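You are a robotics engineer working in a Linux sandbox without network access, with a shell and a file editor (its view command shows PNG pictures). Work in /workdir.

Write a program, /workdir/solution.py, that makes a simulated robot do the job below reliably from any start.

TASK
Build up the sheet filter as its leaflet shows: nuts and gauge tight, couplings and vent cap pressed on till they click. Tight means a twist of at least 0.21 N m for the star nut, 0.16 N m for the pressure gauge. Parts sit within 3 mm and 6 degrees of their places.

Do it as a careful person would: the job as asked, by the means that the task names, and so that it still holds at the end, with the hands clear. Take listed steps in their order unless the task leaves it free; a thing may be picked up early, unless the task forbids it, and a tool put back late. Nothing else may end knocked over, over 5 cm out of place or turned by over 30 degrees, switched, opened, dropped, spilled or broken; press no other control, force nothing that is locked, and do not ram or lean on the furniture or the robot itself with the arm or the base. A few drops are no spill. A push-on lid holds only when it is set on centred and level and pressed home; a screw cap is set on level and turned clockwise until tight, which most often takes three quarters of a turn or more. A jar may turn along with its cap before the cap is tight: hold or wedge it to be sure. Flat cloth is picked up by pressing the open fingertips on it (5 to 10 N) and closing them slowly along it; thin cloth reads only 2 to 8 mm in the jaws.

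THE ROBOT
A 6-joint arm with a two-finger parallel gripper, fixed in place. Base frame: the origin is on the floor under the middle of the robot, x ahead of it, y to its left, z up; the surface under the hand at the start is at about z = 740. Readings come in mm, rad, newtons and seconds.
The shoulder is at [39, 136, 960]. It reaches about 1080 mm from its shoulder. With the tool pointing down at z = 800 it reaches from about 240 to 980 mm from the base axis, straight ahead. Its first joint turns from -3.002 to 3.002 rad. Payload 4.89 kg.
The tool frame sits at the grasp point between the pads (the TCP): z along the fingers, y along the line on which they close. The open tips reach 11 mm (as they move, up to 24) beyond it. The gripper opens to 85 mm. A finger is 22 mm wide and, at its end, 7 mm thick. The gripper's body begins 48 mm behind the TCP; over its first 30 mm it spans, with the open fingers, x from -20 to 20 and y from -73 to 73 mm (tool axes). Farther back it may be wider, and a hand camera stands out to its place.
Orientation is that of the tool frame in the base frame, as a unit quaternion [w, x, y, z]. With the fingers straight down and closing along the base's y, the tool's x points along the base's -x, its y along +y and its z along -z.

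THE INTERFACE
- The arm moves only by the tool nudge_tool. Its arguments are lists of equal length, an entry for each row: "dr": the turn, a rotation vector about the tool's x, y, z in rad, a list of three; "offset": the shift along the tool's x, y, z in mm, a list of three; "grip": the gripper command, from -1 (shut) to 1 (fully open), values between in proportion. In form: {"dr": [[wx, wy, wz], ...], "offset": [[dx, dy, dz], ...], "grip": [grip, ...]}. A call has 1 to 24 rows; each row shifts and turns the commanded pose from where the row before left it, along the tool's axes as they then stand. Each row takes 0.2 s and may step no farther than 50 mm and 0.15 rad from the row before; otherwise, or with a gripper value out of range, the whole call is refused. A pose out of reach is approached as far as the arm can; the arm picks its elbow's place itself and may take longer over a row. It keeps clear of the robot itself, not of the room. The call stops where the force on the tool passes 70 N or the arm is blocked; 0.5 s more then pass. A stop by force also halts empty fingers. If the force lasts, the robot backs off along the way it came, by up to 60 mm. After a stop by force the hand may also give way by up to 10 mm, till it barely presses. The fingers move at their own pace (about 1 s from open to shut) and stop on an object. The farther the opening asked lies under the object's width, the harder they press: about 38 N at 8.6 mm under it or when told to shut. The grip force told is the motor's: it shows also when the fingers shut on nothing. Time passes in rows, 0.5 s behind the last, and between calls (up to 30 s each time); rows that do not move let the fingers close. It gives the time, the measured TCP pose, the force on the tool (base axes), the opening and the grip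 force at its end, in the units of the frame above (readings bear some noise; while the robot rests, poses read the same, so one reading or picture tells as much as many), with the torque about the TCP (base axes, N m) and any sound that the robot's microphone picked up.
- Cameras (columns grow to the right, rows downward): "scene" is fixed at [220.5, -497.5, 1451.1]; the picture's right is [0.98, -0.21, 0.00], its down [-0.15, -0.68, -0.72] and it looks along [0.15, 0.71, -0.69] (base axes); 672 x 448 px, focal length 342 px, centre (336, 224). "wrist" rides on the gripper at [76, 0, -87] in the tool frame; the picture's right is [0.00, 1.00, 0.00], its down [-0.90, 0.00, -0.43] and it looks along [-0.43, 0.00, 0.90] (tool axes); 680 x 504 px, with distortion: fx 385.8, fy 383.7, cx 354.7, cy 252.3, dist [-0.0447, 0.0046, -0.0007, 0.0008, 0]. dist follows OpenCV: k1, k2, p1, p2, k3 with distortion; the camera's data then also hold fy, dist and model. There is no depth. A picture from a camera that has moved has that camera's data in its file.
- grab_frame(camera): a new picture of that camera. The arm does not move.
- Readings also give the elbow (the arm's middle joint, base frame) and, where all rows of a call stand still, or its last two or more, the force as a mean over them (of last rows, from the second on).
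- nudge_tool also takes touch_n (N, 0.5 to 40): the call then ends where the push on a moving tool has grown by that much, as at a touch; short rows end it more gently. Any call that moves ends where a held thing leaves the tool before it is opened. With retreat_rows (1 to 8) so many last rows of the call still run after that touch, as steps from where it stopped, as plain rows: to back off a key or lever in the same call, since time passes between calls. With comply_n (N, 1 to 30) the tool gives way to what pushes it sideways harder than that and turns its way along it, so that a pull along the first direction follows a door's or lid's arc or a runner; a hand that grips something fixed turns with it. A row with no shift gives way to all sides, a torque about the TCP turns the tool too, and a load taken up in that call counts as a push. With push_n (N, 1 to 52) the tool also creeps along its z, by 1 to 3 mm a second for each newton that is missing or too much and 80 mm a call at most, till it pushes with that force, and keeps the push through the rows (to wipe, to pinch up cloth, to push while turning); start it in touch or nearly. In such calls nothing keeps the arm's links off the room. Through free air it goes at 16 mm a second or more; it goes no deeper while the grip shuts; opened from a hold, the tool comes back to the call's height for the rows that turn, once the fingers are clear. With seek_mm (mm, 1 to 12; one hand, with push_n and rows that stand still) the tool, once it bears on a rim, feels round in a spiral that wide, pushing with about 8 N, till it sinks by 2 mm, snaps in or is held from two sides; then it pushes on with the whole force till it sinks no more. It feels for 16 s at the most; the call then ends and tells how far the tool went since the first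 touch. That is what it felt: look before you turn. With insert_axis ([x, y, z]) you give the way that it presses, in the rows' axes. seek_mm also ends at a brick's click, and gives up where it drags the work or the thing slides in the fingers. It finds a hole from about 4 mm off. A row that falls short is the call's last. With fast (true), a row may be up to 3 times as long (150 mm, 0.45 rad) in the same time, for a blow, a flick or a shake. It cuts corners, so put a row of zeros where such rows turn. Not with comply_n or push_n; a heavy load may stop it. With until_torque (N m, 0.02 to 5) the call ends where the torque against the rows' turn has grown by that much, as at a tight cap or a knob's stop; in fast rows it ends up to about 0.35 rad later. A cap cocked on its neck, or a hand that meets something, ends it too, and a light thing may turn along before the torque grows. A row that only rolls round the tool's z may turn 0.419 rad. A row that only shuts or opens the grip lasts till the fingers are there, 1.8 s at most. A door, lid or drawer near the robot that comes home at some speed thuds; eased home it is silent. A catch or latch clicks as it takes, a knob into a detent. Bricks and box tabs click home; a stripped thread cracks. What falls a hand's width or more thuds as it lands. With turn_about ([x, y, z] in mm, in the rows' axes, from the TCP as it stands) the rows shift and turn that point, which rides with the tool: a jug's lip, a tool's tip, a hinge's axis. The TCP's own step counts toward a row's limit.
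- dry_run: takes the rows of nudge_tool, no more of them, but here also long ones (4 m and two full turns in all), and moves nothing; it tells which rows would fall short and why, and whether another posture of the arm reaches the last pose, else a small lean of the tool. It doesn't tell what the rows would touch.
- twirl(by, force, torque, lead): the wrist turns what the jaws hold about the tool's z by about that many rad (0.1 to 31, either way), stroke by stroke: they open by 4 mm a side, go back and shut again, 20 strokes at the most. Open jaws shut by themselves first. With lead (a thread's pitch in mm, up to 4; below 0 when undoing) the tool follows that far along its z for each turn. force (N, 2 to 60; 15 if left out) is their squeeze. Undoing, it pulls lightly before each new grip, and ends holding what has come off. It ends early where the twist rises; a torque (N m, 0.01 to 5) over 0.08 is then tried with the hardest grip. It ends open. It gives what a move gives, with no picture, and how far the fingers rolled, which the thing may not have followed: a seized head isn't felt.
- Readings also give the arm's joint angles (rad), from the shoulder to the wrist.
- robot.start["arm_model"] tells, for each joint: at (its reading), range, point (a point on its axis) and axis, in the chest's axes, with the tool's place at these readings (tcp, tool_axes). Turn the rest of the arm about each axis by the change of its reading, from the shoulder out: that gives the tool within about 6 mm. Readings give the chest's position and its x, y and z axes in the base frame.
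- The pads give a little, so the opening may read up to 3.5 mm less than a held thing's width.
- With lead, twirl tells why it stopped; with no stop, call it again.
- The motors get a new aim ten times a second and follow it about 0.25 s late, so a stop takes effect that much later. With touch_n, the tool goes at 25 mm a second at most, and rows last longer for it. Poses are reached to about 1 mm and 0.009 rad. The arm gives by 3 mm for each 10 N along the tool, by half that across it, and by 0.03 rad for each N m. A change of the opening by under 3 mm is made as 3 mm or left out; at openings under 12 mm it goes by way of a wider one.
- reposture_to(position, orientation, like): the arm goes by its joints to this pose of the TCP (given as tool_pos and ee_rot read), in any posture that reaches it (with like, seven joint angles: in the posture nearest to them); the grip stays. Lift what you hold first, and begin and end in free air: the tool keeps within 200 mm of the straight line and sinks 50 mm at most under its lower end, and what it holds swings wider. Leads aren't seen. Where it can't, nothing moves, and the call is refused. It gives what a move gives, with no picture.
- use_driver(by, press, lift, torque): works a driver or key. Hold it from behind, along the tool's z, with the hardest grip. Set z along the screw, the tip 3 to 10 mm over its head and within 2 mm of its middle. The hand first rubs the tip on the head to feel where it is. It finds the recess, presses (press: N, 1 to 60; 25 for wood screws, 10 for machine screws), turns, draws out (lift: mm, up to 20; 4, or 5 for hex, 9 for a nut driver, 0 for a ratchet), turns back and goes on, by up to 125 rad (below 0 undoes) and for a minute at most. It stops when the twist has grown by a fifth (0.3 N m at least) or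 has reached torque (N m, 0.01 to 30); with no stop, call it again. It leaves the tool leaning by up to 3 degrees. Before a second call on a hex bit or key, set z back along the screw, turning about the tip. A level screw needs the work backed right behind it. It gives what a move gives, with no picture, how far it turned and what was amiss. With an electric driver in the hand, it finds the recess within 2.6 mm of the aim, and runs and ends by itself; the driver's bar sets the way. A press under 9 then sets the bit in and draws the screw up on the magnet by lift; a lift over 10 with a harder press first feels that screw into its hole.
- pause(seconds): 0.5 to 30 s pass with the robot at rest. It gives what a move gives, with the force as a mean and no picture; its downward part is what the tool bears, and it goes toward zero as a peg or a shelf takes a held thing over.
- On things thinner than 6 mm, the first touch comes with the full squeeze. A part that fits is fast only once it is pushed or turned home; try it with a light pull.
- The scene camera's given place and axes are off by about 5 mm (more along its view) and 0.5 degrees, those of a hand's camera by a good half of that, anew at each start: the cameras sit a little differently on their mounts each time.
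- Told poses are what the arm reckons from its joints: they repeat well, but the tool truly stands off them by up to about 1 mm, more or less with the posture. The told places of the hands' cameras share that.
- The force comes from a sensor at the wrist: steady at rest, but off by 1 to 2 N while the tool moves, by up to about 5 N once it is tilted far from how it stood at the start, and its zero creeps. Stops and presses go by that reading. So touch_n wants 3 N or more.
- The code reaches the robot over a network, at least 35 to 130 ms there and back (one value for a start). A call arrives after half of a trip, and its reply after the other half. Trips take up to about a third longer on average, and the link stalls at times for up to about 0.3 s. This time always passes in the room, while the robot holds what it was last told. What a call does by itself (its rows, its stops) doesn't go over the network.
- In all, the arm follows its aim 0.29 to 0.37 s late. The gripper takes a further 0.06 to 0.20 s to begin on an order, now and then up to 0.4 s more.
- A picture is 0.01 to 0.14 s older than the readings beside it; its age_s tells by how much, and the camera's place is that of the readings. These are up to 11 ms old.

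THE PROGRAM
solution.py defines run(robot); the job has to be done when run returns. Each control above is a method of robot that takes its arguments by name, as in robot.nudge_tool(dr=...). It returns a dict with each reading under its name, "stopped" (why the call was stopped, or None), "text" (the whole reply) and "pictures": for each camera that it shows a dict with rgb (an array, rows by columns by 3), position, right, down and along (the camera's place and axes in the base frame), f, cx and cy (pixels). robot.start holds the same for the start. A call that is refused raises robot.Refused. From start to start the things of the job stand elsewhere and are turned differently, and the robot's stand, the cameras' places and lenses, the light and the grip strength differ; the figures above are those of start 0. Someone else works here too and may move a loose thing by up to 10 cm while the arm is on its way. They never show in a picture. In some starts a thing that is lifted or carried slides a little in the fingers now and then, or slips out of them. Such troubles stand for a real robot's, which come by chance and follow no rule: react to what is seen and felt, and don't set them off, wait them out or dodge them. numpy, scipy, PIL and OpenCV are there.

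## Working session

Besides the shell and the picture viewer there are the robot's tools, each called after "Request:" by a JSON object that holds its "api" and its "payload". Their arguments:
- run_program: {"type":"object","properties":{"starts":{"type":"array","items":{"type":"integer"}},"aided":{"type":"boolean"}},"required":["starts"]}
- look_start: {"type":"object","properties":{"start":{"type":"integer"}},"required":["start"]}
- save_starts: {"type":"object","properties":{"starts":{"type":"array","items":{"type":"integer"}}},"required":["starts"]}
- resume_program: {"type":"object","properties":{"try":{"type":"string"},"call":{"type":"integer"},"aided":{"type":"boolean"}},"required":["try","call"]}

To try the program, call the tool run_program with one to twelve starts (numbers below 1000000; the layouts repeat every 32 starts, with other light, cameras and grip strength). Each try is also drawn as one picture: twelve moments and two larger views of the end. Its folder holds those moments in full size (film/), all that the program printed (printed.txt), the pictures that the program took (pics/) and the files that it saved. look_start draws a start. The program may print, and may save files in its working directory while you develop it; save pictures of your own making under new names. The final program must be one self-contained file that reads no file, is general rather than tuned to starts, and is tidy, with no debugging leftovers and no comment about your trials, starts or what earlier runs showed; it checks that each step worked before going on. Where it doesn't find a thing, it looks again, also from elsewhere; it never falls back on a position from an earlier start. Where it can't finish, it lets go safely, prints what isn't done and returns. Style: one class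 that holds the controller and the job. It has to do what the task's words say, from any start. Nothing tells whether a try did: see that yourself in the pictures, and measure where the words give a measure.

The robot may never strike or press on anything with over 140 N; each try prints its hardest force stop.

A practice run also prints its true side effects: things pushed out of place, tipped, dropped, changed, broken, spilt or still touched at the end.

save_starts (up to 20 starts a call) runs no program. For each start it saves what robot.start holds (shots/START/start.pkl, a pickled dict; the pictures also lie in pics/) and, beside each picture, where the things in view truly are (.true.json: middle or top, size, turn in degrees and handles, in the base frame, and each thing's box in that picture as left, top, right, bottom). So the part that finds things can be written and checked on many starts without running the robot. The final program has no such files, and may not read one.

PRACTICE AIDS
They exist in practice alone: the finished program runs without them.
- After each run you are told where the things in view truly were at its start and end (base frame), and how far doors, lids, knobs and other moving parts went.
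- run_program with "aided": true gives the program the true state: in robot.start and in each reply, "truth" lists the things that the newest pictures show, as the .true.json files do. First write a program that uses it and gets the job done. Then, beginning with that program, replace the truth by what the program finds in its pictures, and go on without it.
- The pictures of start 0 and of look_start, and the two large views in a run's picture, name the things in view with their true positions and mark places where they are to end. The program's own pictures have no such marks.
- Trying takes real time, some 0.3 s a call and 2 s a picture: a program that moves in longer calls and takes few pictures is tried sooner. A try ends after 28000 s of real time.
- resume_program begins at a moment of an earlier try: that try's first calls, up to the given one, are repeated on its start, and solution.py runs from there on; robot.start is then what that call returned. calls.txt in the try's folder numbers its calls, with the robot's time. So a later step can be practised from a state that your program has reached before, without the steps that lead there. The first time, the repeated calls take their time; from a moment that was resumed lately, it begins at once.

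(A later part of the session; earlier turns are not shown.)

```bash
cd /workdir && cat src/c_arm.py
```

```text
# ---------------------------------------------------------------- the arm and what is in its way

PIVOT, MAST = np.array([60.0, 0.0, 960.0]), np.array([-95.0, -172.0, 960.0])
UPPER_ARM, FOREARM, SIDE_STEP, WRIST_LINK, HAND = 425.0, 392.0, 134.0, 100.0, 242.0
STRETCH, ROLL_LIMIT, CAMERA = 813.0, 2.97, np.array([76.0, 0.0, -87.0])
Posture = namedtuple("Posture", "azimuth distance height pitch lean roll")


def hand_axes(yaw, tilt=0.0):
    """Tool axes with x toward yaw and the fingers down, then tilted about the closing line to point toward yaw."""
    ahead, tilt = heading(np.asarray(yaw + 0.0 * tilt)), np.asarray(tilt + 0.0 * yaw)[..., None]
    x, z = ahead * np.cos(tilt) + UP * np.sin(tilt), ahead * np.sin(tilt) - UP * np.cos(tilt)
    return np.stack([x, np.cross(z, x), z], -1)


def tip_reach(opening):
    return np.sqrt(57.1 ** 2 - (opening / 2 - 4.9) ** 2) - 32.0


def posture_of(place, axes):
    """The arm's azimuth, the wrist's distance and height from the shoulder, and the hand's pitch, lean and roll."""
    x, z = axes[..., 0], axes[..., 2]
    wrist = place - HAND * z - PIVOT
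    azimuth = bearing(wrist) - np.arcsin(np.minimum(SIDE_STEP / length(wrist[..., :2]), 1))
    ahead = heading(azimuth)
    pitch = np.arctan2(np.vecdot(z, ahead), -z[..., 2])
    link = -ahead * np.cos(pitch)[..., None] - UP * np.sin(pitch)[..., None]
    joint = wrist + WRIST_LINK * link
    return Posture(azimuth, np.vecdot(joint, ahead), joint[..., 2], pitch, np.arcsin(np.vecdot(z, np.cross(UP, ahead))),
                   np.arctan2(np.vecdot(np.cross(link, x), z), np.vecdot(link, x)))


def axes_of(posture):
    ahead = heading(posture.azimuth)
    pitch, lean, roll = (angle[..., None] for angle in posture[3:])
    link = -np.cos(pitch) * ahead - np.sin(pitch) * UP
    z = np.cos(lean) * (np.sin(pitch) * ahead - np.cos(pitch) * UP) + np.sin(lean) * np.cross(UP, ahead)
    x = np.cos(roll) * link + np.sin(roll) * np.cross(z, link)
    return np.stack([x, np.cross(z, x), z], -1)


def elbow_of(posture):
    """The elbow's distance and height from the shoulder."""
    span = np.hypot(posture.distance, posture.height)
    rise = np.arctan2(posture.height, posture.distance) + np.arccos(
        np.clip((UPPER_ARM ** 2 + span ** 2 - FOREARM ** 2) / (2 * UPPER_ARM * span), -1, 1))
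    return UPPER_ARM * np.cos(rise), UPPER_ARM * np.sin(rise)


def clear_of_body(posture):
    """Whether the arm keeps off its own shoulder and off the mast on its stand."""
    ahead = heading(posture.azimuth)
    along, aside = ahead @ (MAST - PIVOT), np.cross(UP, ahead) @ (MAST - PIVOT)
    gap = np.hypot(np.maximum(np.minimum(elbow_of(posture)[0], 0) - along, 0), aside - np.clip(aside, 0, 140))
    return (gap > 125) & (posture.distance > 150)


def within_reach(places, axes):
    posture = posture_of(places, axes)
    return (np.hypot(posture.distance, posture.height) < STRETCH) & (abs(posture.roll) < ROLL_LIMIT) & clear_of_body(posture)


def hand_balls(opening):
    """The gripper and its camera as balls (x, y, z, radius) in the tool's frame."""
    half, tip = opening / 2, tip_reach(opening)
    finger = [(x, half + y, tip - z, 0) for x, y, z in product((-11, 0, 11), (0, 7.5), (0, 12, 24))]
    finger += [(x, y, z, radius) for x in (-8, 8) for y, z, radius in (
        (half + 5, tip - 36, 6), (half + 18, tip - 49, 10), (half + 16, tip - 62, 10), (half / 2 + 38, -62, 11),
        (half / 8 + 54, -78, 13), (0, -62, 13), (28, -66, 13))]
    body = [(0, 0, z, 40) for z in (-120, -155, -195)] + [(0, 0, -242, 48), (50, 0, -112, 14)]
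    boxes = [(79, 8, -96, 18), (-46, 10, -95, 16)]
    return np.array(finger + boxes + [(x, -y, z, radius) for x, y, z, radius in finger + boxes] + body)


def robot_balls(places, axes, opening, load=()):
    """The hand, the points of its load and the arm's links as balls, for each of many poses."""
    hand = np.vstack([hand_balls(opening), *([*point, 0] for point in load)])
    posture = posture_of(places, axes)
    ahead = heading(posture.azimuth)
    left, (out, up) = np.cross(UP, ahead), elbow_of(posture)
    upper = out[:, None] * ahead + up[:, None] * UP
    elbow, wrist = PIVOT + upper, PIVOT + posture.distance[:, None] * ahead + posture.height[:, None] * UP
    links = [(wrist + side * left, radius) for side, radius in ((0, 74), (65, 68), (SIDE_STEP, 64))]
    links += [(elbow + side * left, 78) for side in (0, 70, 140)]
    links += [(elbow + (wrist - elbow) * share, 72) for share in np.linspace(0.12, 0.88, 8)]
    links += [(PIVOT + 138 * left + upper * share, 72) for share in np.linspace(0.5, 0.9, 5)]
    centres = np.concatenate([places[:, None] + hand[:, :3] @ np.swapaxes(axes, 1, 2),
                              np.stack([centre for centre, _ in links], 1)], 1)
    return centres, np.concatenate([hand[:, 3], [radius for _, radius in links]])


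def box(frame, x, y, long, wide, top):
    """An upright block on the table: its middle, the direction and half of its length, half its width, its top."""
    middle = frame.place + frame.axes @ [x, y, 0]
    return middle[:2], heading(bearing(frame.axes[:, 0]))[:2], long / 2, wide / 2, TABLE + top


def part_boxes(part):
    """Blocks that cover a part as it lies: a leaning one in slices."""
    shape = SHAPES[part.kind]
    points = hull(shape)
    along = part.axes[:, 2 if shape.profile and abs(part.axes[2, 2]) < 0.9 else 0]
    frame = Part(part.kind, part.place * [1, 1, 0] + TABLE * UP, turn(UP * bearing(along)), 0)
    slices = [points] if shape.profile else [points[abs(points[:, 0] - x) < 17] for x in np.linspace(-48.75, 48.75, 4)]
    if part.kind == "cover":
        slices.append(ring(0, 0, 25, 4, 4)[:, :3])
    boxes = []
    for piece in slices:
        local = (part.place + piece @ part.axes.T - frame.place) @ frame.axes
        low, high = local.min(0), local.max(0)
        boxes.append(box(frame, *(low + high)[:2] / 2, *(high - low)[:2], high[2]))
    return boxes


def gap_to(points, block):
    """The level distance of points from a block."""
    middle, along, half_long, half_wide, _ = block
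    local = (points - middle) @ np.array([along, [-along[1], along[0]]]).T
    return length(np.maximum(abs(local) - [half_long, half_wide], 0))


def lift_needed(centres, radii, boxes, margin):
    """How far each set of balls has to rise to clear the table and the blocks by the margin; below 0 if it does."""
    radii = np.broadcast_to(radii + margin, centres.shape[:-1])
    sunk = radii - centres[..., 2]
    lift = TABLE + sunk
    for block in boxes:
        middle, _, half_long, half_wide, top = block
        near = (top + sunk > 0) & (abs(centres[..., 0] - middle[0]) < half_long + half_wide + radii)
        gap, radius = gap_to(centres[near][:, :2], block), radii[near]
        above = top + sunk[near] - radius + np.sqrt(np.maximum(radius ** 2 - gap ** 2, 0))
        lift[near] = np.maximum(lift[near], np.where(gap <= radius, above, -np.inf))
    return lift.max(-1)


def holds_of(part):
    """Where the jaws can close on a part, the usual place first: the middle and width there, the hand's roll about the
    part's x, how far the tips go past the middle, and the points of each side that the pads can meet."""
    shape = SHAPES[part.kind]
    if shape.profile:
        lows = [0] + [top for _, top in shape.profile]
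        sides = [np.linspace(low, top, 12)[None, :, None] * UP for low, top in zip(lows, lows[1:])]
        usual = np.searchsorted(lows, shape.grip) - 1
        holds = [(shape.grip * UP, shape.width, 0, shape.bite, sides[usual])]
        return holds + [((lows[-1] - 6) * UP, 2 * shape.profile[-1][0], 0, shape.bite, sides[-1])] * int(usual < len(sides) - 1)
    sides = np.array(list(product(np.linspace(-60, 60, 31), (-26, 26), np.linspace(0, shape.height, 4))))
    sides, slope = np.array([sides[sides[:, 1] == y] for y in (-26, 26)]), np.arctan2(part.axes[2, 1], part.axes[2, 2])
    rolls = [0] + [roll for roll in (-slope / 3, -slope / 1.5, -slope) if 0.05 < abs(roll) < 0.6]
    return [(shape.grip * UP, shape.width * np.cos(roll) + shape.height * abs(np.sin(roll)), roll,
             shape.bite + 26 * abs(np.sin(roll)), sides) for roll in rolls]


def grip_depth(sides, width, place, axes):
    """How deep the sides of a part lie within the pads, for tool poses in the part's frame."""
    local = (sides[:, None] - place[:, None]) @ axes
    return np.minimum(11 - abs(local[..., 0]), tip_reach(width) - local[..., 2]).max(2).min(0)
```

```bash
cd /workdir && sed -n 1,340p src/d_job.py
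```

```text
# ---------------------------------------------------------------- the job

# x, y, seat: where the part's foot ends in the filter's frame; post: the top of what it goes over; yaw: the
# direction of the tool's x there; finish: how it is made fast.
Step = namedtuple("Step", "kind x y seat post yaw finish")
STACK = [("sheet", 38), ("blue plate", 42), ("sheet", 54), ("red plate", 58), ("sheet", 70), ("blue plate", 74),
         ("sheet", 86), ("cover", 90)]
STEPS = [Step(kind, 0, 0, seat, 128, 0, "lay") for kind, seat in STACK] + [
    Step("collar", 52, 0, 104, 128, 0, "lay"), Step("collar", -52, 0, 104, 128, 0, "lay"),
    Step("nut", 52, 0, 113, 128, 0, "twirl"), Step("nut", -52, 0, 113, 128, 0, "twirl"),
    Step("gauge", 0, -74, 30, 39.5, np.pi / 2, "screw"), Step("vent cap", 0, 0, 104, 115, 0, "press"),
    Step("blue coupling", 60, -74, 30, 44, np.pi / 2, "press"), Step("red coupling", -60, -74, 30, 44, np.pi / 2, "press")]
NUT_TWIST, GAUGE_TWIST, THREAD_PITCH, PRESSES = 0.32, 0.24, 1.25, (28, 40, 52, 52)
SURVEY_HEIGHT, TRIES = 1075.0, 14
# width: the part's between the jaws; depth: how far it lies within the pads; pitch: the fingers' angle to the part's
# axis; square: the part can be mounted from this grasp.
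Grasp = namedtuple("Grasp", "place axes opening width depth pitch square")


class FilterBuilder:
    """Finds the filter and its parts with the wrist camera and puts them together. A step that goes wrong raises
    RuntimeError and is begun again from a new look."""

    def __init__(self, robot):
        self.robot, self.state, self.troubles = robot, robot.start, (RuntimeError, robot.Refused)
        self.aim, self.aim_axes = self.pose()
        self.opening = 85.0
        self.mount = np.zeros(6)
        self.base = self.leaflet = self.held = None
        self.loose, self.fitted, self.rails = [], [], []
        self.zone, self.clicked = None, False
        self.setbacks, self.chance = 0, np.random.default_rng(0)

    # ------------------------------------------------------------ moving

    def pose(self):
        w, x, y, z = self.state["ee_rot"]
        return np.array(self.state["tool_pos"], float), Rotation.from_quat([x, y, z, w]).as_matrix()

    def follow(self, poses, step=40.0, **options):
        """Leads the tool through the poses, keeping track of its aim; tells whether it got to the last one."""
        rows, (place, axes) = [], (self.aim, self.aim_axes)
        for goal, goal_axes in poses:
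            twist = rotvec(axes.T @ goal_axes)
            count = int(max(length(goal - place) / step, length(twist) / 0.145)) + 1
            rows += [(place + (goal - place) * share, axes @ turn(twist * share)) for share in np.arange(1, count + 1) / count]
            place, axes = goal, goal_axes
        for first in range(0, len(rows), 24):
            turns, shifts, start = [], [], self.aim
            for place, axes in rows[first:first + 24]:
                turns.append(rotvec(self.aim_axes.T @ axes).tolist())
                shifts.append((self.aim_axes.T @ (place - self.aim)).tolist())
                self.aim, self.aim_axes = place, axes
            grip = [float(np.clip(self.opening / 42.5 - 1, -1, 1))] * len(turns)
            self.state = self.robot.nudge_tool(dr=turns, offset=shifts, grip=grip, **options)
            self.clicked |= "heard: snap" in self.state["text"]
            arrived = self.track_aim(start, options)
            self.check_hold()
            if not arrived:
                return False
        return True

    def track_aim(self, start, options):
        """Brings the aim in line with the measured pose after a call; tells whether the call ran to its end."""
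        place, axes = self.pose()
        way = self.aim - start
        if self.state["stopped"] and "touch_n" in options and length(way) > 0.01:
            self.aim = start + way * ((place - start) @ way) / (way @ way)
        miss, twist = place - self.aim, rotvec(self.aim_axes.T @ axes)
        if length(miss) > 4 or length(twist) > 0.04 or "push_n" in options:
            self.aim, self.aim_axes = place, axes
            return False
        if not options and length(self.state["contact_force"]) < 3:
            self.aim = self.aim + miss * (1 if length(miss) > 1.5 else 0.2)
            self.aim_axes = self.aim_axes @ turn(twist * (1 if length(twist) > 0.012 else 0.2))
        return not self.state["stopped"]

    def check_hold(self):
        if self.held and (self.state["gripper_force"] < 3 or "left the tool" in (self.state["stopped"] or "")):
            kind = self.held.kind
            self.let_go(fallen=True)
            raise RuntimeError(f"the {kind} slipped out of the fingers")

    def slide(self, place, axes=None, **options):
        return self.follow([(place, self.aim_axes if axes is None else axes)], **options)

    def set_jaws(self, opening):
        self.opening = opening
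        self.slide(self.aim)

    def travel(self, place, axes, opening=None):
        """Goes to a pose round or over what is in the way, setting the jaws once they are clear; a load is kept low."""
        opening = self.opening if opening is None else opening
        margin, stride = (14, 22) if self.held else (28, 30)
        load = self.held.place + hull(SHAPES[self.held.kind]) @ self.held.axes.T if self.held else ()
        start, end = np.array(posture_of(self.aim, self.aim_axes)), np.array(posture_of(place, axes))
        way, boxes, routes = place - self.aim, self.obstacles() + self.fence(22), []
        for bend in (0, 0.2, -0.2, 0.45, -0.45):
            count = int(max(length(way[:2]) * (1 + abs(bend)) / stride, np.abs(end - start)[3:].max() / 0.13)) + 1
            share = np.linspace(0, 1, count + 1)[:, None]
            places = self.aim + way * share + np.cross(UP, way) * bend * np.sin(np.pi * share)
            if self.held:
                places[1:-1, 2] = min(self.aim[2], place[2])
            turns = axes_of(Posture(*(start + (end - start) * share).T))
            for _ in range(3):
                lift = lift_needed(*robot_balls(places, turns, opening, load), boxes, margin)
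                places[:, 2] += np.maximum(lift, 0)
            apart = np.abs(np.subtract.outer(*[np.arange(count + 1)] * 2))
            places[:, 2] = np.max(places[:, 2] - 35 * np.maximum(apart - 1, 0), 1)
            posture = posture_of(places, turns)
            beyond = np.maximum(posture.distance - np.sqrt(np.maximum(STRETCH ** 2 - posture.height ** 2, 0)), 0)
            places -= beyond[:, None] * heading(posture.azimuth)
            effort = np.sum(places[:, 2] - min(self.aim[2], place[2]) + 40 + 20 * beyond + 1e3 * ~clear_of_body(posture))
            routes.append((effort, list(zip(places, turns))))
        route = min(routes, key=lambda route: route[0])[1]
        if opening != self.opening and route[0][0][2] > self.aim[2] + 1:
            self.follow(route[:1])
        self.opening = opening
        self.follow(route + [(place, axes)], step=1.6 * stride)
        if self.state["stopped"] or length(self.aim - place) > 4 or length(rotvec(self.aim_axes.T @ axes)) > 0.04:
            raise RuntimeError("the arm did not get where it was sent: " + (self.state["stopped"] or "out of reach"))

    # ------------------------------------------------------------ what stands on the table

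    def obstacles(self, without=None):
        boxes = list(self.rails)
        if self.base:
            boxes += [box(self.base, *size) for size in BASE_BLOCKS]
        if self.leaflet:
            boxes += [box(self.leaflet, 0, (y + 168) / 2, 426, 168 - y, min(1.75 * y + 16, 266)) for y in range(-2, 150, 6)]
            boxes.append(box(self.leaflet, 0, 150, 426, 96, 130))
        for part in self.loose + self.fitted:
            if part is not without:
                boxes += part_boxes(part)
        return boxes

    def fence(self, litter=0):
        """Blocks for whatever stands to the left and right of the job's own things, or lies unseen among them."""
        if self.zone is None:
            return []
        sides = [box(self.base, edge + side * 540, 0, 1000, 2000, 75) for edge, side in zip(self.zone[:, 0], (-1, 1))]
        sides += [box(self.leaflet, side * 1030, 170, 1000, 260, 266) for side in (-1, 1)]
        return sides + [box(self.base, 0, 0, 2000, 2000, litter)] * (litter > 0)

    def goal(self, step):
        return Part(step.kind, self.base.place + self.base.axes @ [step.x, step.y, step.seat], self.base.axes, 1)

    def mounting_axes(self, step):
        options = hand_axes(bearing(self.base.axes[:, 0]) + step.yaw + np.array([0, np.pi]))
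        return options[np.abs(posture_of(self.goal(step).place, options).roll).argmin()]

    def forget(self, part):
        self.loose = [other for other in self.loose if other is not part]

    def let_go(self, fallen=False):
        """Notes that the held part is no longer held, and where it should be now."""
        place, axes = self.pose()
        part = self.held._replace(place=place + axes @ self.held.place, axes=axes @ self.held.axes, score=np.inf)
        if fallen:
            part = part._replace(place=np.array([*part.place[:2], TABLE]))
        self.loose.append(part)
        self.held = None
        return part

    # ------------------------------------------------------------ looking

    def snap(self):
        return make_view(self.robot.grab_frame(camera="wrist")["pictures"]["wrist"], self.mount)

    def overlook(self, target):
        """A view of a place on the table from above everything on it, in a list that is empty if the arm cannot go there."""
        azimuth, distance = bearing(target - PIVOT), length((target - PIVOT)[:2]) - 15
        near = np.clip(distance, 450, 810)
        place = np.array([*(PIVOT + near * heading(azimuth))[:2], SURVEY_HEIGHT])
        axes = hand_axes(azimuth + np.pi, np.arctan2(near - distance, SURVEY_HEIGHT - TABLE))
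        if not within_reach(place, axes):
            return []
        try:
            self.travel(place, axes, 85)
        except RuntimeError as trouble:
            print(f"A view is left out: {trouble}")
            return []
        return [self.snap()]

    def survey(self):
        """Overlapping views of the table round the filter, on arcs about the arm that lie otherwise each time."""
        views, azimuth = [], bearing(self.base.place - PIVOT)
        further, aside = self.chance.random(2) if self.leaflet else (0.5, 0.5)
        for arc, distance in enumerate(np.arange(200, 1000, 140) + 140 * further):
            swing = (np.arange(-5, 5) + (aside + arc / 2) % 1) * min(330 / distance, 0.8)
            for target in PIVOT + distance * heading(azimuth + swing[::(-1) ** arc]):
                x, y, _ = (target - self.base.place) @ self.base.axes
                if -620 < x < 520 and -440 < y < 350 and abs(bearing(target - PIVOT) - azimuth) < 2:
                    views += self.overlook(target)
        return views

    def look_at(self, target, distance, prefer):
        """Two views of a place, side by side, with the tool as near to the preferred axes as is free."""
        axes = hand_axes(*np.radians(list(product(range(0, 360, 10), range(-20, 56, 5)))).T)
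        cost = length(rotvec(prefer.T @ axes)) + 6 * (1 + axes[:, 2, 2])
        boxes = self.obstacles()
        offsets = np.array([[15, side * (0.2 * distance + 25), distance] for side in (1, -1)])
        for offset in offsets:
            places = target - axes @ offset
            sight = places[:, None] + np.linspace(CAMERA, offset, 20)[:-2] @ np.swapaxes(axes, 1, 2)
            cost += 100 * ~within_reach(places, axes) + 2 * (lift_needed(sight, 0, boxes, 6) > 0)
            cost += np.maximum(lift_needed(*robot_balls(places, axes, 85), boxes, 12), 0)
        if cost.min() >= 100:
            return []
        views, best = [], axes[cost.argmin()]
        for offset in offsets:
            self.travel(target - best @ offset, best, 85)
            views.append(self.snap())
        return views

    def find_filter(self):
        found = find_base(make_view(self.state["pictures"]["wrist"], self.mount))
        self.slide(np.array([*self.aim[:2], max(self.aim[2], SURVEY_HEIGHT)]))
        azimuth = bearing(self.aim - PIVOT)
        for distance, aside in product((690, 480, 900), (0, 0.4, 0.8, -0.4, -0.8, 1.2, -1.2)):
            for view in [] if found else self.overlook(PIVOT + distance * heading(azimuth + aside)):
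                found = find_base(view)
        if not found:
            raise RuntimeError("the filter is nowhere to be seen")
        self.base = Part("base", np.array([*found.place[:2], TABLE]), found.axes, found.hits)

    def calibrate(self, far_views):
        """Measures the filter's place and how the camera sits on its mount together, from views all round."""
        last = self.mounting_axes(STEPS[0])
        middle = self.base.place + self.base.axes @ [0, -30, 0]
        turns = [turn(UP * k * np.pi / 2) @ last for k in range(4)]
        views = []
        for k, axes in enumerate(sorted(turns, key=lambda axes: posture_of(middle, axes).roll)):
            place = middle + axes @ [(-10, 60, -215), (-10, -60, -250), (-10, -60, -215), (-10, 60, -250)][k]
            if within_reach(place, axes):
                self.travel(place, axes)
                views.append(self.snap())
        self.travel(self.base.place + last @ [0, 0, -185], last)
        views.append(self.snap())
        fit = self.base
        for outline, spans, far in ((BASE_EDGES, (12, 8, 5, 3, 2), []), (BASE_MARKS, (2.5, 1.5, 1), far_views)):
            seen = [remount(view, self.mount) for view in views + best_views(far, middle + 50 * UP, 70)]
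            fit = fit_outline(seen, outline, fit.place, fit.axes, [6, 6, 0, 0, 0, 0.03, 0.3, 3, 3, 6] + [0.005] * 3, spans)
            self.mount = self.mount + fit.mount
        if fit.hits < 0.6:
            self.mount = np.zeros(6)
            raise RuntimeError("the filter could not be measured")
        self.base = Part("base", fit.place, fit.axes, fit.hits)

    def detect(self, views, kind, boxes, top):
        """The parts of a kind that the views show outside the given blocks, the clearest first."""
        def clear(places):
            return places[lift_needed(places[:, None], 0, boxes, 0) < 7]

        shape = SHAPES[kind]
        if not shape.profile:
            found = [part for part in find_flats(views, clear(patches(views, "dark", 4.5, self.base, top))) if part.kind == kind]
        else:
            places = np.vstack([clear(patches(views, tint, radius, self.base, top))[:14] for tint, radius in shape.cues])
            found = [find_turned(views, kind, place) for place in places]
        parts = []
        for part in sorted(filter(None, found), key=lambda part: -part.score):
            if len(clear(middle_of(part)[None])) and all(length(middle_of(part) - middle_of(other)) > 14 for other in parts):
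                parts.append(part)
        return parts

    def take_stock(self, views, top):
        """Maps the leaflet and every part that is still to be fitted."""
        self.leaflet, self.loose = find_leaflet(views, self.base), []
        wanted = [step.kind for step in STEPS[len(self.fitted):]]
        for kind in dict.fromkeys(wanted):
            self.loose += self.detect(views, kind, self.obstacles(), top)[:wanted.count(kind)]
        if self.zone is None:
            points = np.vstack([part.place + hull(SHAPES[part.kind]) @ part.axes.T for part in self.loose] + [self.base.place])
            local = (points - self.base.place) @ self.base.axes
            self.zone = np.array([local.min(0), local.max(0)])
            self.rails = [box(part, x, 0, 9, 84, 12) for part in self.loose for x in (-30, 30)
                          if part.kind == "sheet" and part.place[2] > TABLE + 6]

    def inspect(self, part, distance, prefer):
        """Looks for a part round its place on the map, and puts the map right if it is seen."""
        target = middle_of(part)
        views = self.look_at(target, distance, prefer)
        known = [middle_of(other) for other in self.loose + self.fitted if other is not part and other.kind == part.kind]
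        found = [seen for seen in (self.detect(views, part.kind, self.obstacles(part), 144) if views else ())
                 if all(length(middle_of(seen) - other) > 8 for other in known)]
        if not found:
            return None
        seen = max(found, key=lambda other: other.score - length(middle_of(other) - target) / 2000)._replace(score=part.score)
        self.forget(part)
        self.loose.append(seen)
        return seen

    def locate(self, kind):
        """A part of the kind as seen from close by. Where it is not, the search widens to the whole table."""
        for whole_table in (False, True):
            if whole_table:
                self.take_stock(self.survey(), 144)
            parts = [part for part in self.loose if part.kind == kind]
            if not parts:
                continue
            part = max(parts, key=lambda part: part.score)
            grasps = self.grasps(part)
            prefer = grasps[0].axes if grasps else self.aim_axes
            for distance, yaw in ((120, 0), (250, 0), (250, 2.1), (250, -2.1)):
                seen = self.inspect(part, distance, turn(UP * yaw) @ prefer)
                if seen and (distance > 120 or length(seen.place - part.place) > 50):
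                    part, seen = seen, self.inspect(seen, 120, prefer)
                if seen:
                    return seen
        raise RuntimeError(f"no {kind} is to be seen")

    # ------------------------------------------------------------ choosing how to take a part

    def grasps(self, part, without=None):
        """The ways in which the hand can take a part as it lies, the best first."""
        boxes, found = self.obstacles(without or part), []
        for k, hold in enumerate(holds_of(part)):
            found += self.grasps_at(part, boxes, k == 0, *hold)
        return [grasp for _, grasp in sorted(found, key=lambda entry: entry[0])]

    def grasps_at(self, part, boxes, usual, middle, width, roll, bite, sides):
        """The free grasps at one of a part's holds, each with its cost."""
        shape = SHAPES[part.kind]
        spins = range(0, 360, 30 if shape.ripple else 10) if shape.profile else (0, 180)
        shifts = (0, 4, -4, 8, -8) if shape.profile else (0, 20, -20, 40, -40, 55, -55)
        spin, pitch, shift = np.array(list(product(spins, range(-180, 180, 5), shifts))).T
        axes = part.axes @ turn([roll, 0, 0]) @ hand_axes(np.radians(spin), np.radians(pitch))
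        across = heading(bearing(axes[..., 1]) + np.pi / 2) if shape.profile else part.axes[:, 0]
        place = part.place + part.axes @ middle + axes[..., 2] * (bite - tip_reach(width)) + shift[:, None] * across
        on_lobes = (spin % 60 > 0) & (shape.ripple > 0)
        usable = (axes[:, 2, 2] < -0.55) & (abs(axes[:, 2, 1]) < (0.27 if shape.profile else 0.87))
        usable &= within_reach(place, axes) & within_reach(place + 35 * UP, axes)
        if part.axes[2, 2] > 0.9 and length((part.place - PIVOT)[:2]) < 850 and shape.profile:
            usable &= (pitch % 20 == 0) & (spin % 30 == 0) | (pitch == 0)
        place, axes, pitch, shift, on_lobes = (values[usable] for values in (place, axes, pitch, shift, on_lobes))
        square = (pitch == 0) & (shift == 0) & ~on_lobes & usual
        found = []
```

```bash
cd /workdir && sed -n 341,660p src/d_job.py
```

```text
        for gap in (13, 6) if len(place) else ():
            lift = np.max([lift_needed(*robot_balls(place, axes, width + more), boxes, 0.8) for more in (gap, 0)], 0)
            places = place + np.maximum(lift, 0)[:, None] * UP
            depth = grip_depth(sides, width, (places - part.place) @ part.axes, part.axes.T @ axes)
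            balls = robot_balls(places + 8 * UP, axes, width + gap)
            crowding = sum(np.clip(lift_needed(*balls, blocks, margin), 0, 10) / 10
                           for blocks, margin in ((boxes, 4), (boxes, 8), (self.fence(), 8)))
            posture = posture_of(places, axes)
            cost = (3 * ~square + crowding + 0.6 * (gap < 10) + 0.5 * on_lobes - 0.2 * np.minimum(depth, 7)
                    + 0.005 * abs(shift) + 2 * (1 + axes[:, 2, 2]) + 6 * abs(axes[:, 2, 1]) * ~square
                    + 0.1 * abs(posture.roll) + ramp(np.hypot(posture.distance, posture.height), 790, STRETCH)
                    + 5 * (width < 10) + 0.5 * self.setbacks * self.chance.random(len(place)))
            found += [(cost[k], Grasp(places[k], axes[k], width + gap, width, depth[k], np.radians(pitch[k]), square[k]))
                      for k in np.flatnonzero((depth > 2.2) & (lift < shape.grip + bite + 2.5))]
        return found

    def rests(self, held, grasp, tilt, without=None):
        """Free places on the table for a held part, with its axis at that tilt: (tool place, tool axes), the best first."""
        shape, boxes = SHAPES[held.kind], self.obstacles(without)
        if abs(grasp.pitch - tilt) > np.radians(56):
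            return []
        grid = np.array(list(product(*(np.arange(low + 30, high - 30, 35) for low, high in self.zone.T[:2]), [0])))
        spots = self.base.place + grid @ self.base.axes.T
        room = np.min([gap_to(spots[:, :2], block) for block in boxes], 0) - (15 if shape.profile else 65)
        distance = length((spots - PIVOT)[:, :2])
        cost = (length(spots - grasp.place) + 0.5 * length(spots - self.base.place) - 4 * np.minimum(room, 60)
                + 3 * np.maximum(distance - (700 if tilt else 800), 0))
        order = [k for k in np.argsort(cost) if room[k] > 12 and 380 < distance[k] < 890][:40]
        k, yaw = np.array(list(product(order, range(0, 360, 15))), int).reshape(-1, 2).T
        axes = hand_axes(np.radians(yaw), grasp.pitch - tilt)
        foot = ((held.place + hull(shape) @ held.axes.T) @ hand_axes(0.0, grasp.pitch - tilt)[2]).min()
        places = spots[k] - axes @ middle_of(held) * [1, 1, 0] - foot * UP
        lift = lift_needed(*robot_balls(places, axes, shape.width + 10), boxes, 0.8)
        crowded = lift_needed(*robot_balls(places + 14 * UP, axes, shape.width + 10), boxes, 10) > 0
        cost = cost[k] + 40 * abs(posture_of(places, axes).roll - posture_of(grasp.place, grasp.axes).roll) + 200 * crowded
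        usable = (lift < (0.5 if shape.height > 15 else 4)) & within_reach(places, axes) & within_reach(places + 60 * UP, axes)
        return [(places[j], axes[j]) for j in np.argsort(cost) if usable[j]]

    def plan(self, part, moves, without):
        """A grasp, and where to set the part down, such that after so many moves it can be taken square."""
        tried = {}
        for grasp in self.grasps(part, without):
            if grasp.square:
                return grasp, None
            held = in_hand(part, grasp.place, grasp.axes)
            for tilt in {0: (), 1: (0,), 2: (np.pi / 2, -np.pi / 2)}[moves]:
                tried[grasp.pitch] = tried.get(grasp.pitch, 0) + 1
                for place, axes in self.rests(held, grasp, tilt, without)[:30:10] if tried[grasp.pitch] <= 12 else ():
                    laid = Part(part.kind, place + axes @ held.place, axes @ held.axes, 0)
                    if self.plan(laid if tilt else levelled(laid), moves - 1, without):
                        return grasp, (place, axes)
        return None

    # ------------------------------------------------------------ handling a part

    def take(self, part, grasp):
        shape, along = SHAPES[part.kind], grasp.axes[:, 2]
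        self.travel(grasp.place - 30 * along, grasp.axes, grasp.opening)
        self.slide(grasp.place - 20 * along, step=5)
        if not self.slide(grasp.place, step=5, touch_n=6):
            missing = length(self.aim - grasp.place)
            self.slide(self.aim - (1.5 if missing < 3.5 else 30) * along)
            if missing >= 3.5:
                raise RuntimeError(f"the fingers met something on their way to the {part.kind}")
        self.set_jaws(max(grasp.width - shape.squeeze, 0))
        if self.state["gripper_force"] < 5 or abs(self.state["gripper_width"] - grasp.width) > 4.5:
            raise RuntimeError(f"the jaws did not close on the {part.kind}")
        self.held = in_hand(part, *self.pose())
        self.held.place[1] -= middle_of(self.held)[1]
        self.forget(part)

    def release(self, width):
        self.set_jaws(width + 9)
        self.slide(self.aim - 35 * self.aim_axes[:, 2])

    def set_down(self, place, axes):
        self.travel(place + 15 * UP, axes)
        self.slide(place - 8 * UP, step=3, touch_n=3.5)
        self.slide(self.aim + 0.7 * UP)
        self.release(SHAPES[self.let_go().kind].width)

    def shoves(self, part, pull, boxes):
        """Tool poses from which the shut fingertips can move a part by pull, either from behind it or pressed on its
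        top: (cost, place, axes, run-up) of the best."""
        shape, way = SHAPES[part.kind], pull / length(pull)
        points = part.place + hull(shape) @ part.axes.T
        middle = points.mean(0)
        if shape.profile:
            backs, tops = [middle + way * ((points - middle) @ way).min()], [[*middle_of(part)[:2], points[:, 2].max()]]
        else:
            edges = np.array([(65, 0), (-65, 0), *product((-45, 0, 45), (-26, 26))]) @ part.axes[:, :2].T
            outward = np.array([(1, 0), (-1, 0)] + [(0, -1), (0, 1)] * 3) @ part.axes[:, :2].T
            backs = (middle + edges)[heading(bearing(outward)) @ way < -0.7]
            tops = part.place + np.array([[x, 0, shape.height] for x in (-45, -22, 22, 45)]) @ part.axes.T
        yaw, tilt = np.radians(list(product(range(0, 360, 15), range(-50, 51, 10)))).T
        axes = hand_axes(yaw + bearing(way), tilt)
        tips = 11 * np.sign(tilt)[:, None] * axes[..., 0] - tip_reach(0) * axes[..., 2]
        options = [(np.inf, None, None, 0)]
        for point, run_up in [*product(backs, (14, 21, 30)), *product(np.array(tops), (0,))]:
            places = (np.array([*point[:2], TABLE]) if run_up else point) - run_up * way + tips
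            free = within_reach(places, axes) & within_reach(places + 30 * UP, axes) & within_reach(places + pull, axes)
            if not free.any():
                continue
            places, turns = places[free], axes[free]
            lift = np.max([lift_needed(*robot_balls(places + share * (pull + run_up * way), turns, 0),
                                       boxes + part_boxes(part) * (share == 0 < run_up), 1) for share in (0, 0.3, 0.6, 1)], 0)
            room = points[length((points - point)[:, :2]) < 18, 2].max() - TABLE - 2.4 if run_up else 1.5
            cost = ((25 * abs(tilt) + 12 * abs(np.sin(2 * yaw)))[free] + 0.3 * abs(np.cross(way, point - middle)[2])
                    + (0.5 * run_up + lift if run_up else 60) + 5 * self.setbacks * self.chance.random(len(lift)))
            k = np.argmin(cost + 1e3 * (lift > room))
            options += [(cost[k], places[k] + max(lift[k], 0) * UP, turns[k], run_up)] * int(lift[k] <= room)
        return min(options, key=lambda option: option[0])

    def shove(self, part):
        """Moves a part that the jaws cannot take toward free room."""
        boxes, points = self.obstacles(part), part.place + hull(SHAPES[part.kind]) @ part.axes.T
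        pulls = np.vstack([reach * heading(np.radians(np.arange(0, 360, 15))) for reach in (40, 75, 110)])
        swept = points + np.linspace(0.2, 1, 6)[:, None, None, None] * pulls[:, None] + 7 * UP
        room = np.min([gap_to((part.place + pulls)[:, :2], block) - 0.6 * (block[-1] - TABLE) for block in boxes], 0)
        cost = (np.maximum(length((part.place + pulls - PIVOT)[:, :2]), 830) - np.minimum(room, 50) + 0.1 * length(pulls)
                + 10 * np.clip(lift_needed(swept, 0, boxes + self.fence(), 6), 0, 12).mean(0)
                + 15 * self.setbacks * self.chance.random(len(pulls)))
        least, best = np.inf, None
        for k in np.argsort(cost)[:30]:
            if cost[k] + 15 < least:
                effort, *move = self.shoves(part, pulls[k], boxes)
                if cost[k] + effort < least:
                    least, best = cost[k] + effort, (pulls[k], *move)
        if best is None:
            raise RuntimeError(f"the {part.kind} is out of the hand's reach")
        pull, place, axes, run_up = best
        self.travel(place + 20 * UP, axes, 0)
        if not self.slide(place - (0 if run_up else 6) * UP, step=3, touch_n=4) and run_up:
            self.slide(self.aim + UP)
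        if run_up:
            self.slide(self.aim + pull * (1 + (run_up - 8) / length(pull)), step=5, touch_n=15)
        else:
            self.slide(self.aim + pull, step=6, push_n=8, insert_axis=(-self.aim_axes[2]).tolist())
        self.slide(self.aim - 3 * pull / length(pull) + 25 * UP)
        self.forget(part)
        self.loose.append(part._replace(place=part.place + 0.7 * pull, score=np.inf))

    def fetch(self, kind):
        """Ends with a part of the kind held square, after bringing it nearer or standing it up if need be."""
        for _ in range(6):
            part = self.locate(kind)
            plans = (self.plan(part, moves, part) for moves in range(3 if SHAPES[kind].profile else 2))
            grasp, rest = next(filter(None, plans), (None, None))
            if grasp is None:
                self.shove(part)
                self.setbacks += 1
                continue
            self.take(part, grasp)
            if rest is None:
                return
            self.set_down(*rest)
        raise RuntimeError(f"the {kind} could not be stood up within reach")

    def measure_hold(self):
        """Looks at the held part and notes how it sits in the fingers."""
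        shape, view, (place, axes) = SHAPES[self.held.kind], self.snap(), self.pose()
        spread = [1, 0.7, 1.5, 0, 0, 0.1, 1] if shape.profile else [5, 1, 4, 0.02, 0.1, 0.03, 0.3]
        foot, square, slid = place + axes @ self.held.place, axes @ np.diag([1, -1, -1]), axes[:, 2 if shape.profile else 0]
        fits = [fit_outline([view], top_face(shape), foot + shift * slid, square, spread, (3, 2, 1.2, 0.8)) for shift in (0, -5, 5)]
        fit = fits[np.argmax([fit.hits for fit in fits] + np.array([0.1, 0, 0]))]
        if fit.hits < 0.55:
            raise RuntimeError(f"the {self.held.kind} does not sit square in the fingers")
        self.held = in_hand(self.held._replace(place=fit.place, axes=fit.axes), place, axes)

    # ------------------------------------------------------------ fitting a part

    def foot_height(self):
        place, axes = self.pose()
        return (place + axes @ self.held.place)[2] - TABLE

    def put_on(self, step):
        """Leads the held part down over its post till it bears, and lets go of it there."""
        shape, goal, axes = SHAPES[step.kind], self.goal(step), self.mounting_axes(step)

        def tool_at(height):
            return goal.place + (height - step.seat) * UP - axes @ self.held.place

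        self.travel(tool_at(step.post + 16), axes)
        self.measure_hold()
        if not shape.profile:
            axes = axes @ np.diag([1, -1, -1]) @ self.held.axes.T
        self.slide(tool_at(step.post + 7), axes, step=4)
        self.clicked = False
        for aside in [(0, 0)] if shape.profile else [(0, 0), (1, 0), (-1, 0), (0, 1), (0, -1), (1, 1), (-1, -1), (1, -1), (-1, 1)]:
            aside = 0.9 * goal.axes[:, :2] @ aside
            if aside.any():
                self.follow([(self.aim + 2.5 * UP, axes), (tool_at(self.foot_height() + 2.5) + aside, axes)])
            self.slide(tool_at(step.seat - 4) + aside, step=5, touch_n=6)
            if self.foot_height() < step.seat + 6:
                break
        if shape.profile:
            self.follow([(self.aim, axes)] * 3, push_n=9, seek_mm=4)
        if self.foot_height() > (step.seat + 6 if step.finish == "lay" else step.post - 2.5):
            raise RuntimeError(f"the {step.kind} did not go over its post")
        self.let_go()

    def feel_top(self, step):
        """Sets the shut fingertips on the part; tells how much too high its top stands."""
        top = self.goal(step).place + (SHAPES[step.kind].height + tip_reach(0)) * UP
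        self.travel(top + 22 * UP, self.mounting_axes(step), 0)
        self.slide(top - 5 * UP, step=4, touch_n=4)
        return self.pose()[0][2] - top[2]

    def twirl_nut(self):
        for _ in range(5):
            self.state = self.robot.twirl(by=14, lead=THREAD_PITCH, torque=NUT_TWIST)
            self.aim, self.aim_axes = self.pose()
            if "rose to the torque" in self.state["text"]:
                return
        raise RuntimeError("the nut does not get tight")

    def screw_gauge(self, step):
        """Turns the gauge in short strokes, which keep the fingers clear of the stack, till the twist is reached."""
        shape, middle = SHAPES[step.kind], self.mounting_axes(step)
        place = np.array([*self.goal(step).place[:2], self.aim[2] + 1.5])
        for _ in range(36):
            self.set_jaws(shape.width + 8)
            self.slide(place, turn(0.5 * UP) @ middle)
            unloaded = self.state["wrist_torque"][2]
            self.set_jaws(shape.width - shape.squeeze)
            angle, twist = 0.5, 0.0
            while angle > -0.45 and twist < GAUGE_TWIST:
                angle = max(angle - (0.34 if twist < 0.05 else 0.08), -0.5)
                self.slide(place, turn(angle * UP) @ middle)
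                twist = self.state["wrist_torque"][2] - unloaded
            if twist >= GAUGE_TWIST:
                return
        raise RuntimeError("the gauge does not get tight")

    def make_fast(self, step):
        """Screws or presses the part home, and checks that it is."""
        if step.finish == "twirl":
            self.twirl_nut()
        if step.finish == "screw":
            self.screw_gauge(step)
        self.release(SHAPES[step.kind].width)
        if step.finish == "lay":
            return
        proud = self.feel_top(step)
        for force in PRESSES if step.finish == "press" and -4 < proud < 9 else ():
            self.follow([(self.aim, self.aim_axes)] * 6, push_n=force)
            if self.clicked:
                break
        self.slide(self.aim + 45 * UP)
        if not (self.clicked if step.finish == "press" else abs(proud) < 2.5):
            raise RuntimeError(f"the {step.kind} is not home")

    def is_laid(self, step):
        """Whether a flat part or collar that got away has come to lie in its place."""
        shape, goal = SHAPES[step.kind], self.goal(step)
        views = self.look_at(middle_of(goal), 150, self.mounting_axes(step))
        fit = fit_outline(views, top_face(shape, holes=False), goal.place, goal.axes, [1, 1, 3, 0, 0, 0.01, 0.2], (2.5, 1.5, 1))
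        return fit.hits > 0.7 and length(fit.place - goal.place) < 1.8

    def recover(self):
        """Frees the hand: what it holds is set down on the table."""
        if self.held:
            pitch = np.arctan2(self.held.axes[0, 2], -self.held.axes[2, 2])
            grasp = Grasp(self.aim, self.aim_axes, self.opening, self.opening, 0, pitch, False)
            for tilt in (0, np.pi / 2, -np.pi / 2):
                for rest in self.rests(self.held, grasp, tilt)[:1]:
                    return self.set_down(*rest)
            self.slide(np.array([*self.aim[:2], TABLE + 15]), step=5, touch_n=4)
            self.let_go()
        self.release(min(self.state["gripper_width"], 76))

    def do_step(self, step):
        for attempt in range(TRIES):
            self.setbacks = attempt
            try:
                if attempt:
                    near_goal = length((self.aim - self.goal(step).place)[:2]) < 40
                    self.recover()
                    if step.finish == "lay" and near_goal and self.is_laid(step):
                        break
                self.fetch(step.kind)
                self.put_on(step)
                self.make_fast(step)
                break
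            except self.troubles as trouble:
                print(f"{step.kind}: {trouble}")
        else:
            raise RuntimeError(f"the {step.kind} could not be fitted")
        self.loose = [part for part in self.loose if part.kind != step.kind or part.score < np.inf]
        self.fitted.append(self.goal(step))

    def get_bearings(self):
        for _ in range(3):
            try:
                self.find_filter()
                views = self.survey()
                self.leaflet = find_leaflet(views, self.base)
                self.calibrate(views)
                return self.take_stock([remount(view, self.mount) for view in views], 40)
            except self.troubles as trouble:
                print(f"Looking round: {trouble}")
        raise RuntimeError("the filter and its parts could not be made out")

    def build(self):
        try:
            self.get_bearings()
            for step in STEPS:
                self.do_step(step)
            print("The filter is built up.")
        except self.troubles as trouble:
            print(f"Stopped: {trouble}. Not fitted: " + ", ".join(step.kind for step in STEPS[len(self.fitted):]))
            with suppress(*self.troubles):
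                self.recover()
        self.slide(np.array([*self.aim[:2], max(self.aim[2], TABLE + 230)]))


def run(robot):
    FilterBuilder(robot).build()
```

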